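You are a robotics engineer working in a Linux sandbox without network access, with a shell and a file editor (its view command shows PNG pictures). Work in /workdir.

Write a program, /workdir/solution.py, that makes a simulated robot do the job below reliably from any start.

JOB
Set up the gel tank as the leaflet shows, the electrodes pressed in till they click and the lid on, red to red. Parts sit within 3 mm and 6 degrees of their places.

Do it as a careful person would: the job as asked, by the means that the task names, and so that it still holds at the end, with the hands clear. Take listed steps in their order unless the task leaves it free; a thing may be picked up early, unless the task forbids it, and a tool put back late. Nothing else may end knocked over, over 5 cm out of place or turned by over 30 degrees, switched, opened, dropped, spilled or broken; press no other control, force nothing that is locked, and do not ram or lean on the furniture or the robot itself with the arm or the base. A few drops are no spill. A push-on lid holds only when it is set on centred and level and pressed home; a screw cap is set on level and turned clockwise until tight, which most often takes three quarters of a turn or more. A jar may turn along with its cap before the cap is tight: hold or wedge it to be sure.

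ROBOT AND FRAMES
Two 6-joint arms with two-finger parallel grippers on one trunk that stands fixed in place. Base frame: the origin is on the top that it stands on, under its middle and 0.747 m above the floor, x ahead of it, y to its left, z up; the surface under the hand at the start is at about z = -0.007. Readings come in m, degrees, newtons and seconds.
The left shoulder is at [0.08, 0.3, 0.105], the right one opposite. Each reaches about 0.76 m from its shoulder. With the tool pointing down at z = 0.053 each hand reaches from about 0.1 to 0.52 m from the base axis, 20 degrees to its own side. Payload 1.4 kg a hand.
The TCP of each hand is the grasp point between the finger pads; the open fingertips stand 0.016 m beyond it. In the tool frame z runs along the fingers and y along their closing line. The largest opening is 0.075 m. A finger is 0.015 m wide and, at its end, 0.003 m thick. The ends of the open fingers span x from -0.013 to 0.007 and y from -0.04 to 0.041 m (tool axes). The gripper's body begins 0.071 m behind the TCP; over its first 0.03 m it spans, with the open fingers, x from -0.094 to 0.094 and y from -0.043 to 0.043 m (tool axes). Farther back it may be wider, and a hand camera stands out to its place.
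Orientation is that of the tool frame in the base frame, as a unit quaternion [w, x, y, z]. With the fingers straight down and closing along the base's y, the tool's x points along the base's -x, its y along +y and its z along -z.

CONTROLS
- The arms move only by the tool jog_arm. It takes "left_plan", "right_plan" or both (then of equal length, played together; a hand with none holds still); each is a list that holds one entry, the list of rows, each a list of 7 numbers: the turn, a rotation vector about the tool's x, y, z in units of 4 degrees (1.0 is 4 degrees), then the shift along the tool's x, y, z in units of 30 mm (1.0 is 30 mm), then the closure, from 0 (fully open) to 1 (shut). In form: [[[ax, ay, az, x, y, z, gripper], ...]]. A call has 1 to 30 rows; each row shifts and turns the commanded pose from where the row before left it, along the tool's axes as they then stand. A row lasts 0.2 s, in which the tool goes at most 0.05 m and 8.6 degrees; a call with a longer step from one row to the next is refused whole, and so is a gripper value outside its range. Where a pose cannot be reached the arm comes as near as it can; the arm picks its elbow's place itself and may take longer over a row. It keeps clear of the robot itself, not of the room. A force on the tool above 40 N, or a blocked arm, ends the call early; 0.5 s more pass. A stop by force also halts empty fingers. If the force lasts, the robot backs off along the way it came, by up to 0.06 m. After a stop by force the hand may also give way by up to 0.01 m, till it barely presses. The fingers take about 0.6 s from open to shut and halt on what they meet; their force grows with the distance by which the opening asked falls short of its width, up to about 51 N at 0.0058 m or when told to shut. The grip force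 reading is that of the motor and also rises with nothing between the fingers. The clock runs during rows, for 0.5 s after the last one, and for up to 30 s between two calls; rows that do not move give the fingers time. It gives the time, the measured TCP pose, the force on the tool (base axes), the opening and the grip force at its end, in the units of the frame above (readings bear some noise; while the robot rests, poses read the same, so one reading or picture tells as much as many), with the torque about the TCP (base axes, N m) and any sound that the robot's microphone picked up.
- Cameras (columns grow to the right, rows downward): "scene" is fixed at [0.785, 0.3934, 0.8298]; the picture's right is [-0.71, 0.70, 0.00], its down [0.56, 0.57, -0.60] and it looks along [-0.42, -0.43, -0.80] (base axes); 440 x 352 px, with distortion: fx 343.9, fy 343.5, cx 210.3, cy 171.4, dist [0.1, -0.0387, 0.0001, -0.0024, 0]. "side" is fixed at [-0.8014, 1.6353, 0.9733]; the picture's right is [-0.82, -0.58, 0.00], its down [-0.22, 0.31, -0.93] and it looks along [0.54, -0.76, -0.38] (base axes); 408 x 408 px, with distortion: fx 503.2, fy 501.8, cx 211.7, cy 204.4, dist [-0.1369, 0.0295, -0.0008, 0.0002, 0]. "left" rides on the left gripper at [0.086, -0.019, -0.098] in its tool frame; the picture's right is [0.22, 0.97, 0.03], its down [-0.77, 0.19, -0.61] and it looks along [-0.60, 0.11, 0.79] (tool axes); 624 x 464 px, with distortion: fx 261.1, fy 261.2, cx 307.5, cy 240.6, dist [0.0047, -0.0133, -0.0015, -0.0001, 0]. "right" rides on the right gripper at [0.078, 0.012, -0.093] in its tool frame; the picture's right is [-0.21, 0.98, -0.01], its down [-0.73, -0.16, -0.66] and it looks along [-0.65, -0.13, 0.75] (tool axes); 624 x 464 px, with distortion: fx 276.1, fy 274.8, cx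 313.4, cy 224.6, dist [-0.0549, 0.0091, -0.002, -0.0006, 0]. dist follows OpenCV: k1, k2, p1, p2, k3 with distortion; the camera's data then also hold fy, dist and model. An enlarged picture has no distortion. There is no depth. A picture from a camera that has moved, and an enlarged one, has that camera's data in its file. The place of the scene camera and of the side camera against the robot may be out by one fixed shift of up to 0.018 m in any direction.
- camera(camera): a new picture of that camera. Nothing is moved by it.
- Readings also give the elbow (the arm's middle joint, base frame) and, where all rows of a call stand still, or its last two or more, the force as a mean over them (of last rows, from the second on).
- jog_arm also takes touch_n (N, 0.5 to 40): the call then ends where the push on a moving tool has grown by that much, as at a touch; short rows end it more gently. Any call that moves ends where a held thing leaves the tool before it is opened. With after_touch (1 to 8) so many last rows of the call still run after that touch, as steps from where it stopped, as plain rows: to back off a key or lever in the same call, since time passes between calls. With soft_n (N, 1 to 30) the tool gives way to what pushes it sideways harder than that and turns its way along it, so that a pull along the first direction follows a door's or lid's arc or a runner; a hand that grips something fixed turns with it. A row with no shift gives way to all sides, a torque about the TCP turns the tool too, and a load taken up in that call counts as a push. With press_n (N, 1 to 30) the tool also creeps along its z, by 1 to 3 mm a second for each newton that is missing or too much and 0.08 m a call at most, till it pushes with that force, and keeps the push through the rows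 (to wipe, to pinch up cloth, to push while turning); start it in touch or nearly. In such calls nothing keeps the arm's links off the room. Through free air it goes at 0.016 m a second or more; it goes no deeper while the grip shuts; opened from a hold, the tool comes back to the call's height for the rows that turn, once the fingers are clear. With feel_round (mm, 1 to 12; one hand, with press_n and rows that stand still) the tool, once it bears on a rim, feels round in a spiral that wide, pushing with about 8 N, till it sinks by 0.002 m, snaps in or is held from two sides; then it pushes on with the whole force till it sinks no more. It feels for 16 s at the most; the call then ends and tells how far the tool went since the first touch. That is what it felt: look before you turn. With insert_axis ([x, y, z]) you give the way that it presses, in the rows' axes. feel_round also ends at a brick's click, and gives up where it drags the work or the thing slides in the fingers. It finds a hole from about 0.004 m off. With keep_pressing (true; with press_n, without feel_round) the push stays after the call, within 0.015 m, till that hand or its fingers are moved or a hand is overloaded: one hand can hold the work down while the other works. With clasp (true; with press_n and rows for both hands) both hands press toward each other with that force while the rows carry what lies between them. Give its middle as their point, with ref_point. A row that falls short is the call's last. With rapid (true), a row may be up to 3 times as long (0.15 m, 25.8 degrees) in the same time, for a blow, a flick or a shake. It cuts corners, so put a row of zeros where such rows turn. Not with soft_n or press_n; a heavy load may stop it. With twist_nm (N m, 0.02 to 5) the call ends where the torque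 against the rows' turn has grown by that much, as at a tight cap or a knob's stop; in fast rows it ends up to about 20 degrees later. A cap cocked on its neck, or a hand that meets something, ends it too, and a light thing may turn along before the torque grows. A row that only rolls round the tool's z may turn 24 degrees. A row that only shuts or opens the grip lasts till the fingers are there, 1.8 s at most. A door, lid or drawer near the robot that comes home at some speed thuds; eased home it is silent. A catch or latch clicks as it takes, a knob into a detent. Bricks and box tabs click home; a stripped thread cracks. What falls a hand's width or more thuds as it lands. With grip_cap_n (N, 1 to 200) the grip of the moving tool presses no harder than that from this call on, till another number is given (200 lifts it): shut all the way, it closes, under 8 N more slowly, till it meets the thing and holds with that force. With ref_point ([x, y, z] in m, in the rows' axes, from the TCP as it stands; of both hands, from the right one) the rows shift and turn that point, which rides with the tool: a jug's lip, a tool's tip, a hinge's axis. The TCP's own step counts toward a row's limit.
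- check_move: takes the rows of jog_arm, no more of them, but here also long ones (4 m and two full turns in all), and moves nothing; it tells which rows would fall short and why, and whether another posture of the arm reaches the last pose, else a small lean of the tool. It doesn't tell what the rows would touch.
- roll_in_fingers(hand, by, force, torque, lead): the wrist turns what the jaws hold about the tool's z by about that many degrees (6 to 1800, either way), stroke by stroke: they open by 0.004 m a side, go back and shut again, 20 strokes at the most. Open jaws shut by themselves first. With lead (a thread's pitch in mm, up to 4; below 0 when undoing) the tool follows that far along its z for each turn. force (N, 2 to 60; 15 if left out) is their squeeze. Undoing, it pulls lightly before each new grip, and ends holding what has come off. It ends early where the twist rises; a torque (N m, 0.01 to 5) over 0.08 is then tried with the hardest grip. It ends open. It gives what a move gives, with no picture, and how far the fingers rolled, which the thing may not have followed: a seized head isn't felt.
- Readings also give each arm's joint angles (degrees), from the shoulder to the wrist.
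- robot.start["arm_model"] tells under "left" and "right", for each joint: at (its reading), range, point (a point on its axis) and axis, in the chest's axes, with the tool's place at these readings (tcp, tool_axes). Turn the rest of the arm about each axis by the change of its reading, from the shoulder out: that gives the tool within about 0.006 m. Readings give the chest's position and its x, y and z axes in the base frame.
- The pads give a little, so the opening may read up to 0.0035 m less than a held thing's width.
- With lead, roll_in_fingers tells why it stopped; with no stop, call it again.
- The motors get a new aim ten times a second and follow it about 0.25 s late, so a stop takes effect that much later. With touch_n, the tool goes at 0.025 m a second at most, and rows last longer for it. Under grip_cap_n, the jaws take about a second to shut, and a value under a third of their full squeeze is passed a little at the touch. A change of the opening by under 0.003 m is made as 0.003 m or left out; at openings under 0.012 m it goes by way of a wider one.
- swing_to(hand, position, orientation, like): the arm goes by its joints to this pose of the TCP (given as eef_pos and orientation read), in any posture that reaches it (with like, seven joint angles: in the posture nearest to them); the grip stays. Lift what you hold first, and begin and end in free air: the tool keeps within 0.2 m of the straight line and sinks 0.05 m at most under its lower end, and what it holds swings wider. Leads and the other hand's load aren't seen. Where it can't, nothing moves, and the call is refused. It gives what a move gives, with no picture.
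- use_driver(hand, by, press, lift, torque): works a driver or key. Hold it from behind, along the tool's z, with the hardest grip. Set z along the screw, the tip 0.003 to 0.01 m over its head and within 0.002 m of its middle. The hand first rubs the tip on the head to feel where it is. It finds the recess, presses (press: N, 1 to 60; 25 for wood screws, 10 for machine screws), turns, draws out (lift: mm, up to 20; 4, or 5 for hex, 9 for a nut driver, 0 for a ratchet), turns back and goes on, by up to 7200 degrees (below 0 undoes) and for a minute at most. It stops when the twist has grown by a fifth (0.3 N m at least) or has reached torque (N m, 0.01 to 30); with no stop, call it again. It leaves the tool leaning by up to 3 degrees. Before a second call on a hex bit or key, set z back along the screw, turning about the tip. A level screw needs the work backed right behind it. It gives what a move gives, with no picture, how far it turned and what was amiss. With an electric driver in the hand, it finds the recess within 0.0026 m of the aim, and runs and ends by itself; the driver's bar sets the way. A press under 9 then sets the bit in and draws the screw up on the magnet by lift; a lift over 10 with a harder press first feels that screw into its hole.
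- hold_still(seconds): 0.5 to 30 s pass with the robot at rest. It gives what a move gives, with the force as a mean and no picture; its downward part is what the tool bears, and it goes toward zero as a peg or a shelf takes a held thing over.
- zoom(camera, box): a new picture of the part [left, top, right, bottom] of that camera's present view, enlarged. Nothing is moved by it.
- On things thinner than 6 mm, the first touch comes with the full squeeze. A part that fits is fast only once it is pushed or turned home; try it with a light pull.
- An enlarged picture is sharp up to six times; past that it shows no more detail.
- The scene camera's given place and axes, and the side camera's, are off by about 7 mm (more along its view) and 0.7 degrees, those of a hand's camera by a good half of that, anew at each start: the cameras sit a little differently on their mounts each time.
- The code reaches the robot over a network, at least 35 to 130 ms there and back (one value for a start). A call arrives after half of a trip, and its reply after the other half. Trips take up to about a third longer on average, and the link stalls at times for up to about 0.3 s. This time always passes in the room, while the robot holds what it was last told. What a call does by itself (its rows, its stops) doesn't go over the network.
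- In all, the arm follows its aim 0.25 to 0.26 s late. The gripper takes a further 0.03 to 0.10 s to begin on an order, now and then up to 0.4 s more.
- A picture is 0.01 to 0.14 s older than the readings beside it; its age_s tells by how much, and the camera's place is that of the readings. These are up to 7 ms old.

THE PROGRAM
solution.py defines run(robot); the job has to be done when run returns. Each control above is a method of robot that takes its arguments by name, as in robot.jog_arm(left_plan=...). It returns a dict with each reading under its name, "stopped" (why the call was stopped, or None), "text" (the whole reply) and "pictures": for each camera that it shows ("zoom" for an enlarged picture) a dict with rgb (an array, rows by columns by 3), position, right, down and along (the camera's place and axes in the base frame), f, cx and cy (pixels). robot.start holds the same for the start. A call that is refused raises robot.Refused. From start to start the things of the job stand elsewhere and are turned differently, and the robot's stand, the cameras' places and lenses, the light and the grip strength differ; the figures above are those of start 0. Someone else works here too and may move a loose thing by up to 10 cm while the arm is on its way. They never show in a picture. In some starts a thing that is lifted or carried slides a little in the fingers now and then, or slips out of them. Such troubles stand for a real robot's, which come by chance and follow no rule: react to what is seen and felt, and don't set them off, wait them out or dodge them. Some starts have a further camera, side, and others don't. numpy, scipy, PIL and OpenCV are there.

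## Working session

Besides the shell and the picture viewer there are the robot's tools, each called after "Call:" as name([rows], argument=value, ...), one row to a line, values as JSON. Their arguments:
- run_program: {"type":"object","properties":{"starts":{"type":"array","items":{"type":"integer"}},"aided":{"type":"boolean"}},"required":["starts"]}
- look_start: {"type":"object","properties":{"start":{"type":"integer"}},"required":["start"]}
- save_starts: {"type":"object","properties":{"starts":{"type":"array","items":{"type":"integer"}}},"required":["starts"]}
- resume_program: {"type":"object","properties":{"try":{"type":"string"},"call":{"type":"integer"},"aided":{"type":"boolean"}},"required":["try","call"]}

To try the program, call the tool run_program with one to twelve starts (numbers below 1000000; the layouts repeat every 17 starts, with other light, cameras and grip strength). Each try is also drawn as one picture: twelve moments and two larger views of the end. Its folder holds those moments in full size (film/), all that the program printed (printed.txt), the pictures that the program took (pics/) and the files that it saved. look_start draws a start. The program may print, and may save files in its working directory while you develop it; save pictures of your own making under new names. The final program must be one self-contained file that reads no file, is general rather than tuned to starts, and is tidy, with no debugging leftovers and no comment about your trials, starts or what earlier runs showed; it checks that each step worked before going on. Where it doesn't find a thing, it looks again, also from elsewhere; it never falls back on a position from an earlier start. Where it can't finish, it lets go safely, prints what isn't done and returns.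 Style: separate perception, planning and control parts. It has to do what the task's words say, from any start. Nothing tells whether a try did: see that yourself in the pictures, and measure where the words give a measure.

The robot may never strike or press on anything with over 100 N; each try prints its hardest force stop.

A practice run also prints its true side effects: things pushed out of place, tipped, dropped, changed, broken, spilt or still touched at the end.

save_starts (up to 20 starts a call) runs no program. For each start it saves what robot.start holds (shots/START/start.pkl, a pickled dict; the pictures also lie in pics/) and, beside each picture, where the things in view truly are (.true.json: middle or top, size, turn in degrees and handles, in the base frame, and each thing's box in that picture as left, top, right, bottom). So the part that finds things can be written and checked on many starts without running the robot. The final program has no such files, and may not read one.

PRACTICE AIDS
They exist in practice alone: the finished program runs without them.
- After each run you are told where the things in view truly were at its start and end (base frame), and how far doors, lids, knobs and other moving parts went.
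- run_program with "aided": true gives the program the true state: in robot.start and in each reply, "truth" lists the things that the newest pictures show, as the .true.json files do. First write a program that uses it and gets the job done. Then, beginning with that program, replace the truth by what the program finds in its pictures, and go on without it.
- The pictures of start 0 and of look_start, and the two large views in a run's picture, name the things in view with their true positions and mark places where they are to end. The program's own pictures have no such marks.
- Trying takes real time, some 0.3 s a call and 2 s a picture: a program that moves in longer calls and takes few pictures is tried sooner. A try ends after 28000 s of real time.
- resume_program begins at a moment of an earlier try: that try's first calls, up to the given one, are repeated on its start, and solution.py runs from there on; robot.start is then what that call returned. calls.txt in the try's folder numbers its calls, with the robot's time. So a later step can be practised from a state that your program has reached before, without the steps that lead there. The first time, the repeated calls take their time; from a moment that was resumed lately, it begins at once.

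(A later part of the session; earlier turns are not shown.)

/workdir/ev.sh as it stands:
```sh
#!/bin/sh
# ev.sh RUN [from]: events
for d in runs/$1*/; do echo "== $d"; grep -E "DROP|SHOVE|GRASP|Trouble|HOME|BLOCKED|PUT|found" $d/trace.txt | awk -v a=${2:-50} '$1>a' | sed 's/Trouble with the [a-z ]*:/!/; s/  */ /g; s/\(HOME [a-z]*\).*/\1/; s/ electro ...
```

```bash
cd /workdir; cp -r src tmp/src_v7; cat src/b_kit.py
```

```text
# ==================================================================================================
# Models of the kit and of the hand
# ==================================================================================================

# Red, green, blue and opacity.
PAINTS = {
    "ground": (.66, .66, .66, 1), "grey": (.58, .58, .59, 1), "white": (.88, .87, .85, 1),
    "dark": (.2, .2, .23, 1), "black": (.12, .12, .12, 1), "red": (.75, .15, .13, 1),
    "gold": (.65, .45, .1, 1), "cream": (.8, .8, .64, 1), "blue": (.13, .3, .72, 1),
    "green": (.15, .55, .28, 1), "orange": (.85, .45, .12, 1), "glass": (.55, .68, .75, .45),
    "tinted": (.25, .42, .62, .75),
}
RGBA = np.array(list(PAINTS.values()))
TEETH = {"blue": 6, "green": 8, "orange": 12}


class Shape:
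    """A union of painted convex solids, each given by its corners in millimetres."""

    SPACING = 2.5 * MM

    def __init__(self, solids):
        self.drawing = solids
        self.solids = [corners * MM for _, corners in solids]
        self.paint = np.array([list(PAINTS).index(paint) for paint, _ in solids])
        self.corners = np.concatenate(self.solids)
        self.low, self.high = self.corners.min(0), self.corners.max(0)
        self.planes = [self._planes(corners) for corners in self.solids]
        self.faces = np.concatenate(self.planes)
        self.first_face = np.cumsum([0] + [len(planes) for planes in self.planes[:-1]])

    @staticmethod
    def _planes(corners):
        planes = ConvexHull(corners).equations
        return planes[np.unique(planes.round(6) + 0., axis=0, return_index=True)[1]]

    def gaps(self, points):
        """Roughly how far each point is from each solid; below zero inside it."""
        heights = points @ self.faces[:, :3].T + self.faces[:, 3]
        return np.maximum.reduceat(heights, self.first_face, axis=1)

    def resting(self, rotation, height=0):
        """The pose in which the shape, turned like this, has its lowest point at that height."""
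        return pose(rotation, (height - (self.corners @ rotation[2]).min()) * Z)

    def paint_at(self, points):
        inside = self.gaps(points) < 0
        return np.where(inside.any(1), self.paint[inside.argmax(1)], -1)

    def hits(self, eye, rays):
        """At which multiple of each ray it enters each solid; infinite where it misses."""
        depth = -(self.faces[:, :3] @ eye + self.faces[:, 3]).astype(np.float32)
        slope = (self.faces[:, :3] @ rays.T).astype(np.float32)
        slope[slope == 0] = 1e-12
        crossing = depth[:, None] / slope
        enter = np.maximum.reduceat(np.where(slope < 0, crossing, 0), self.first_face)
        leave = np.minimum.reduceat(np.where(slope > 0, crossing, np.inf), self.first_face)
        return np.where(enter < leave, enter, np.inf).T

    @cached_property
    def fringe(self):
        """For a flat shape, points in its plane just inside its rim, and as many just outside it."""
        y, z = np.meshgrid(*(np.arange(self.low[k] - 5 * MM, self.high[k] + 5 * MM, MM) for k in (1, 2)))
        points = np.random.default_rng(0).permutation(np.c_[0 * y.ravel(), y.ravel(), z.ravel()])
        gaps = self.gaps(points).min(1)
        outside = points[abs(gaps - 4 * MM) < .6 * MM][:40]
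        inside = points[cKDTree(points[gaps > 0]).query(points)[0] > 2.9 * MM]
        return inside[cKDTree(inside).query(outside)[1]], outside

    @cached_property
    def edges(self):
        """Each edge's two ends, the normals of its two faces, its paint, and whether its solid is tiny."""
        found = []
        for corners, planes, paint in zip(self.solids, self.planes, self.paint):
            lies_on = abs(corners @ planes[:, :3].T + planes[:, 3]) < 1e-6
            for a, b in itertools.combinations(range(len(planes)), 2):
                ends = corners[lies_on[:, a] & lies_on[:, b]]
                if len(ends) == 2 and norm(ends[1] - ends[0]) > 1.5 * MM:
                    found.append((*ends, planes[a, :3], planes[b, :3], paint, np.ptp(corners, axis=0).max() < 10 * MM))
        return found

    @cached_property
    def samples(self):
        """Short pieces of the edges that can show: not buried, not on a flat seam, not doubled."""
        rows = []
        for start, end, first, second, paint, tiny in self.edges:
            length = norm(end - start)
            count = int(np.ceil(length / self.SPACING / max(1, length / .025) ** .5))
            rows += [(start + (end - start) * (i + .5) / count, (end - start) / length,
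                      first, second, Z, length / count, first @ second > .8, paint, tiny)
                     for i in range(count)]
        vectors = [(name, float, 3) for name in ("point", "tangent", "first", "second", "outward")]
        pieces = np.rec.array(rows, vectors + [("length", float), ("smooth", bool), ("paint", int), ("tiny", bool)])
        ways = (pieces.first + pieces.second, pieces.first - pieces.second, pieces.second - pieces.first)
        around = np.array([self.paint_at(pieces.point + .04 * MM * way) for way in ways])
        clear, same = (around < 0) | (RGBA[around, 3] < 1), around == pieces.paint
        pieces.outward = unit((np.array(ways) * clear[..., None]).sum(0))
        keep = clear.any(0) & (pieces.smooth | same[0] | (same[1] == same[2]))
        for a, b in sorted(cKDTree(pieces.point).query_pairs(.15 * MM)):
            if keep[a] and keep[b]:
                keep[a if clear[1:, b].all() else b] = False
        return pieces[keep]


def block(x, y, z):
    """A box's corners; each extent is a pair, or a half width about zero."""
    spans = [(-span, span) if np.isscalar(span) else span for span in (x, y, z)]
    return np.array(list(itertools.product(*spans)), float)


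def drum(x, radius, heights):
    angles = np.linspace(0, 2 * np.pi, 14, endpoint=False)
    return np.array([[x + radius * np.cos(a), radius * np.sin(a), z] for z in heights for a in angles])


def mirrored(solids, *axes):
    """The solids together with their mirror images along the given axes."""
    for axis in axes:
        solids = solids + [(paint, corners * (1 - 2 * axis)) for paint, corners in solids]
    return solids


def tank_solids():
    ribs = [("white", block((x - 1.6, x + 1.6), (37.8, 42.3), (z, 49.6)))
            for x, z in ((52.5, 25.6), (62.8, 25.6), (84.5, 13.4), (99, 13.4))]
    return [
        ("black", block(116, 55.8, (0, 2.3))), ("grey", block(116, 55.8, (2.3, 10))),
        ("white", block(106.8, 48.4, (10, 13.4))), ("dark", block(64.3, 42.3, (13.4, 25.6))),
        ("red", block((66.5, 99.8), 37.3, (13.4, 13.5))),
        ("black", block((-99.8, -66.5), 37.3, (13.4, 13.5))),
        *mirrored([("glass", block(106.8, (42.3, 48.4), (13.4, 50))),
                   ("glass", block(110.8, (48.4, 52.4), (39.3, 43.8)))], Y),
        *mirrored([("glass", block((100.6, 106.8), 42.3, (13.4, 50))),
                   ("glass", block((106.8, 110.8), 48.4, (39.3, 43.8)))], X),
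        *mirrored(ribs, X, Y),
    ]


def tray_solids():
    return [
        ("cream", block(50, 37.2, (2.8, 4.4))),
        *[("red", block((x - 3, x + 3), 36, (4.4, 4.5))) for x in (-30, 0, 30)],
        *mirrored([("cream", block(50, (37.2, 41.3), (2.8, 14.4)))], Y),
        *mirrored([("cream", block((2.5, 27.5), (37.2, 41.3), (14.4, 22.7))),
                   ("cream", block((32.5, 50), (37.2, 41.3), (14.4, 22.7))),
                   ("cream", block((7.3, 22.7), (37.7, 40.9), (22.7, 43.7)))], X, Y),
    ]


def electrode_solids(paint):
    return [
        (paint, block(4.9, 41.5, (2.3, 8.3))), (paint, block(4.9, 41.5, (26.6, 34))),
        *mirrored([(paint, block(4.9, (32.1, 41.5), (8.3, 26.6)))], Y),
        (paint, block(4.9, 12.5, (34, 57.4))), ("gold", drum(0, 1.9, (57.4, 71))),
    ]


def gate_solids():
    return [("grey", block(3, 41.5, (2.1, 28))), ("grey", block(3, 17.7, (28, 45.4))),
            *mirrored([("black", block((3, 3.1), 36.1, (2.3, 5.4)))], X)]


def comb_solids(paint):
    pitch = 68 / TEETH[paint]
    teeth = [(paint, block(.8, (y + .17 * pitch, y + .83 * pitch), (0, 9)))
             for y in np.arange(TEETH[paint]) * pitch - 34]
    return [(paint, block(2, 41, (9, 24))), (paint, block(2, 17.6, (24, 39.7))), *teeth]


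def lid_solids():
    return [("tinted", block(110, 52, (0, 35.2))), ("white", block(24.6, 6.9, (35.2, 54.2))),
            ("red", drum(91, 9.1, (35.2, 48.5))), ("black", drum(-91, 9.1, (35.2, 48.5)))]


def rack_solids():
    """The posts of the racks on the kit's board, in the axes of the tank as it is laid out."""
    racks = [((-255, -190), -7, 9.5, 13), ((185, 230, 275), -7, 6.5, 25), ((291, 333), 122, 7.5, 15)]
    return [("white", block(half, 3, (0, height)) + (x, y + side * 40.5, 0))
            for row, y, half, height in racks for x in row for side in BOTH]


@lru_cache(None)
def finger_shape(opening, scale=1):
    """Both fingers in the tool's axes, opening millimetres apart, measured in the kit's scale."""
    tip, neck, root = (block(x, (opening / 2, opening / 2 + thickness), (z,)) / scale
                       for x, thickness, z in (((-7.3, 5.5), 2.7, 14.5), ((-27.6, 7.1), 7, -15.2),
                                               ((-55.2, 9.1), 21.7, -55)))
    return Shape(mirrored([("black", np.r_[tip, neck]), ("black", np.r_[neck, root])], Y))


RACKS = Shape(rack_solids())
BOARD = Shape([("white", block(360, (-75, 185), (-8, -5)))])
PALM = Shape([("black", block((-94, 10), 65, (-110, -57)))])


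@dataclass(eq=False)
class Tab:
    """A place to grip: the middle of the side that the fingers come from, the way in from there,
    the axis to close along, and sizes in millimetres."""

    top: tuple
    way: np.ndarray
    closing: np.ndarray
    thickness: float
    depth: float
    slides: tuple = (0,)

    @property
    def middle(self):
        return self.top + self.depth / 2 * self.way


@dataclass(eq=False)
class Thing:
    """A piece of the kit. Its origin is the middle of its underside; the tank's red end is at +x.
    It is seated by a tab. Once it has fallen over it is picked up by a rim, and by an end one hand
    holds it while the other changes its grip."""

    name: str
    shape: Shape
    marks: dict
    tabs: list = ()
    ends: list = ()
    rims: list = ()
    reversible: bool = True
    least_quality: float = .27
    holder: object = None
    seated: bool = False
    sightings: int = 0
    misses: int = 0
    last_viewpoint: np.ndarray = None

    @property
    def is_thin(self):
        return self.shape.high[0] < 10 * MM

    @property
    def is_drab(self):
        return set(self.marks) <= {"grey", "black"}

    @property
    def has_bright_face(self):
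        return self.is_thin and not self.is_drab


def thin_part(name, solids, marks, tab, **more):
    """A flat part with a tab on top. It has ends at its sides and below, and a rim wherever the fingers
    can close across a strip of it that is as wide as they are."""
    half, top, rims = max(corners[:, 0].max() for _, corners in solids), tab.top[2], []
    strips = [(Y, side * y, Z) for y in (9, 27, 34, 41) for side in BOTH] + [(Z, top - 8, Y), (Z, top - 2, Y)]
    for along, at, closing in strips:
        span = np.concatenate([corners @ closing for _, corners in solids
                               if min(corners @ along) - 6.5 < at < max(corners @ along) + 6.5])
        middle = at * along + (span.min() + span.max()) / 2 * closing
        rims += [Tab(middle + side * half * X, -side * X, closing, np.ptp(span), 2 * half) for side in BOTH]
    ends = [Tab((0, side * 41.3, 16.5), -side * Y, X, 2 * half, 11) for side in BOTH]
    ends += [Tab((0, side * 26, 1), Z, X, 2 * half, 18) for side in BOTH]
    return Thing(name, Shape(solids), marks, [tab], ends, rims, **more)


def make_kit():
    """The things by name. Their marks are points that have to show in a certain colour."""
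    plate = block((0,), (-30, -15, 0, 15, 30), (14, 21))
    frame = np.r_[block((0,), (-36, -18, 0, 18, 36), (30,)), block((0,), 6, (42, 52))]
    things = [
        Thing("tank", Shape(tank_solids()), {"red": block((72, 82, 92), (-25, 0, 25), (13.5,))},
              reversible=False, least_quality=.3),
        Thing("tray", Shape(tray_solids()),
              {"red": block((-30, 0, 30), (-24, -8, 8, 24), (4.5,)),
               "cream": block((-42, -15, 15, 42), (-20, 0, 20), (4.5,))},
              [Tab((x, y, 43.7), -Z, Y, 3.6, 15) for x in (-15, 15) for y in (-39.3, 39.3)],
              rims=[Tab((0, side * y, z), way, X, 45.4, depth) for side in BOTH
                    for y, z, way, depth in ((39.3, 43.7, -Z, 11), (41, 35, -side * Y, 6))]),
        Thing("lid", Shape(lid_solids()),
              {"tinted": block((-65, -45, 45, 65), 30, (35,)), "red": drum(91, 6, (44,))},
              [Tab((0, 0, 54.2), -Z, Y, 14, 15), Tab((0, 0, 54.2), -Z, X, 50, 15)], reversible=False),
    ]
    things += [thin_part(f"{paint} electrode", electrode_solids(paint), {paint: frame},
                         Tab((0, 0, 57.4), -Z, X, 10, 17), least_quality=.38) for paint in ("red", "black")]
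    things += [thin_part(f"{paint} comb", comb_solids(paint), {paint: plate},
                         Tab((0, 0, 39.7), -Z, X, 4, 14, (0, -8, 8))) for paint in TEETH]
    things += [thin_part(f"{which} gate", gate_solids(), {"grey": plate},
                         Tab((0, 0, 45.7), -Z, X, 6, 16, (0, -8, 8)), least_quality=.34)
               for which in ("first", "second")]
    return {thing.name: thing for thing in things}
```

View /workdir/runs/028_start69/film.png

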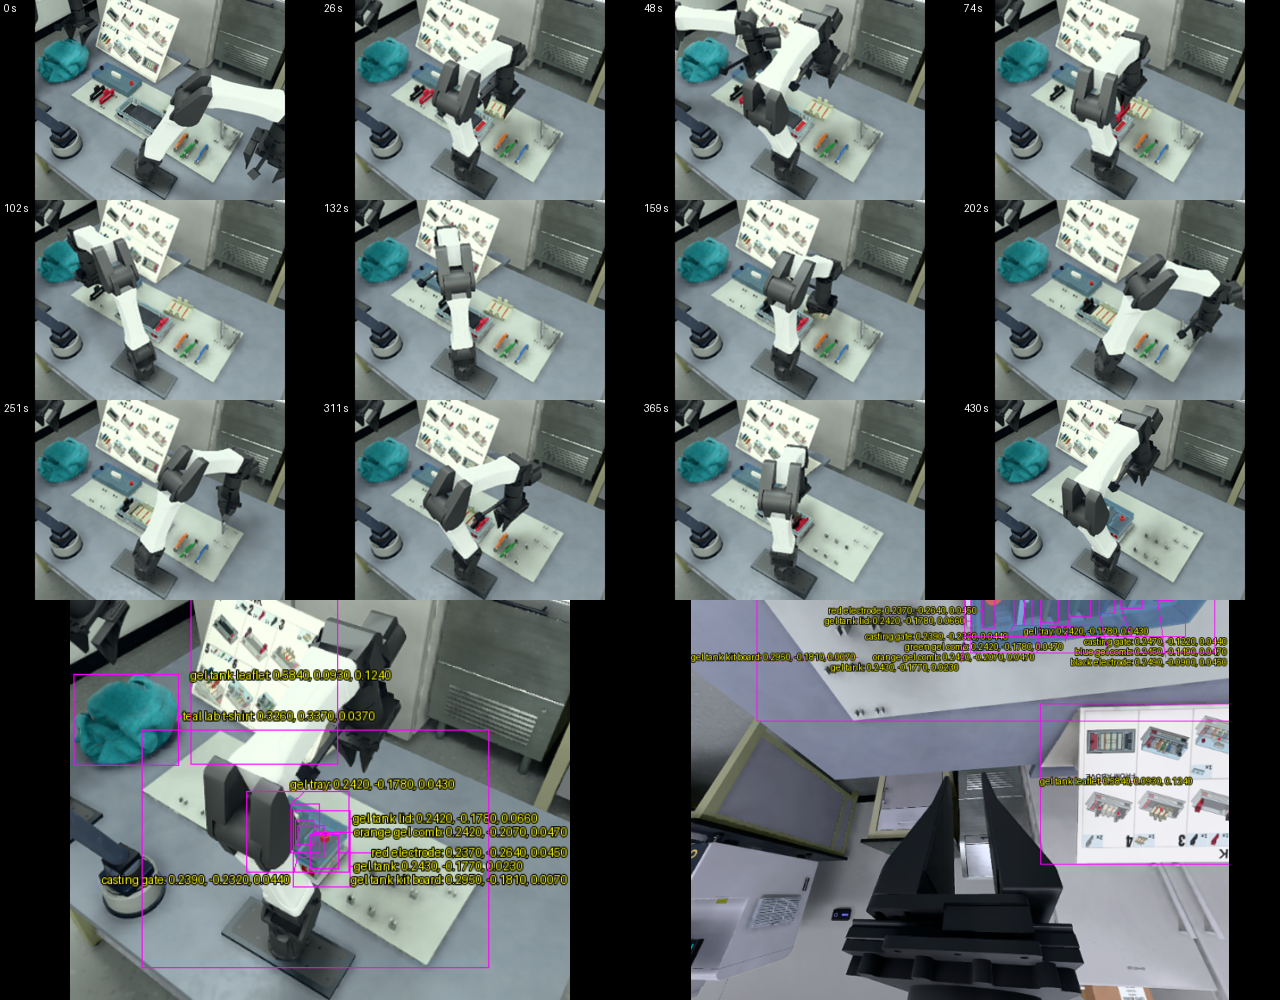

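```bash
cd /workdir; ls runs/028_start69; ./ev.sh 028_start40 0 900;  ./ev.sh 028_start68 0 900; grep -c "HOME False" runs/028*/trace.txt
```

```text
calls.txt
film
film.png
log.pkl
pics
printed.txt
snap.pkl
solution.py
trace.txt
== runs/028_start40/
10 found tank [ 273. -171. 1.] -3 up [-0. -0. 1.];11 found red [283. 31. 3.] 1 up [ 0.01 -0. 1. ];12 found black [279. 78. 2.] 177 up [-0.02 0.01 1. ];15 found tray [ 505. -311. 0.] 83 up [-0.04 -0.03 1. ];16 found blue [ 270. -443. 2.] 180 up [-0.01 0.01 1. ];17 found green [ 269. -365. -0.] 179 up [-0.01 0.01 1. ];18 found orange [ 271. -398. 3.] 180 up [-0.01 0.01 1. ];25 found first [ 398. -498. -0.] 148 up [0. 0.01 1. ];26 found second [ 402. -439. 1.] -177 up [0.01 0.02 1. ];32 found lid [407. 67. 3.] -172 up [0.01 0.01 1. ];72 HOME red;118 HOME black;160 HOME tray;187 found first [ 399. -493. 36.] 145 up [-0.28 -0.17 -0.95];200 found first [ 402. -430. 7.] 5 up [ 0. -0.01 1. ];239 HOME first;250 found second [ 401. -494. 1.] 149 up [-0.04 -0.03 1. ];287 HOME second;324 HOME blue;355 HOME green;386 HOME orange;409 PUT lid [394. -37. 3.] 107;449 HOME lid;

== runs/028_start68/
9 found tank [302. -58. -3.] 6 up [ 0. -0. 1.];10 found lid [437. 17. -1.] -3 up [-0.01 0. 1. ];11 found red [275. 120. -2.] -174 up [-0.02 0.01 1. ];12 found black [269. 181. -1.] -174 up [-0.01 0.01 1. ];13 found blue [ 325. -321. -0.] -174 up [0. 0. 1.];14 found green [ 333. -259. -2.] -166 up [0. 0. 1.];15 found orange [ 306. -245. -1.] 18 up [0. 0.01 1. ];18 found tray [ 550. -191. -4.] 146 up [ 0. -0.01 1. ];19 found first [ 433. -377. -2.] 20 up [ 0.01 -0. 1. ];26 found second [ 444. -294. 0.] -161 up [ 0.01 -0. 1. ];56 PUT red [ 354. -187. 0.] 97;93 HOME red;133 HOME black;175 HOME tray;218 HOME first;254 HOME second;292 HOME blue;328 HOME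 green;368 HOME orange;392 found lid [434. 19. 1.] -3 up [0.01 0. 1. ];435 HOME lid;

runs/028_start40/trace.txt:0
runs/028_start56/trace.txt:0
runs/028_start65/trace.txt:0
runs/028_start66/trace.txt:0
runs/028_start67/trace.txt:0
runs/028_start68/trace.txt:0
runs/028_start69/trace.txt:0
runs/028_start70/trace.txt:0
runs/028_start71/trace.txt:0
runs/028_start72/trace.txt:0
```

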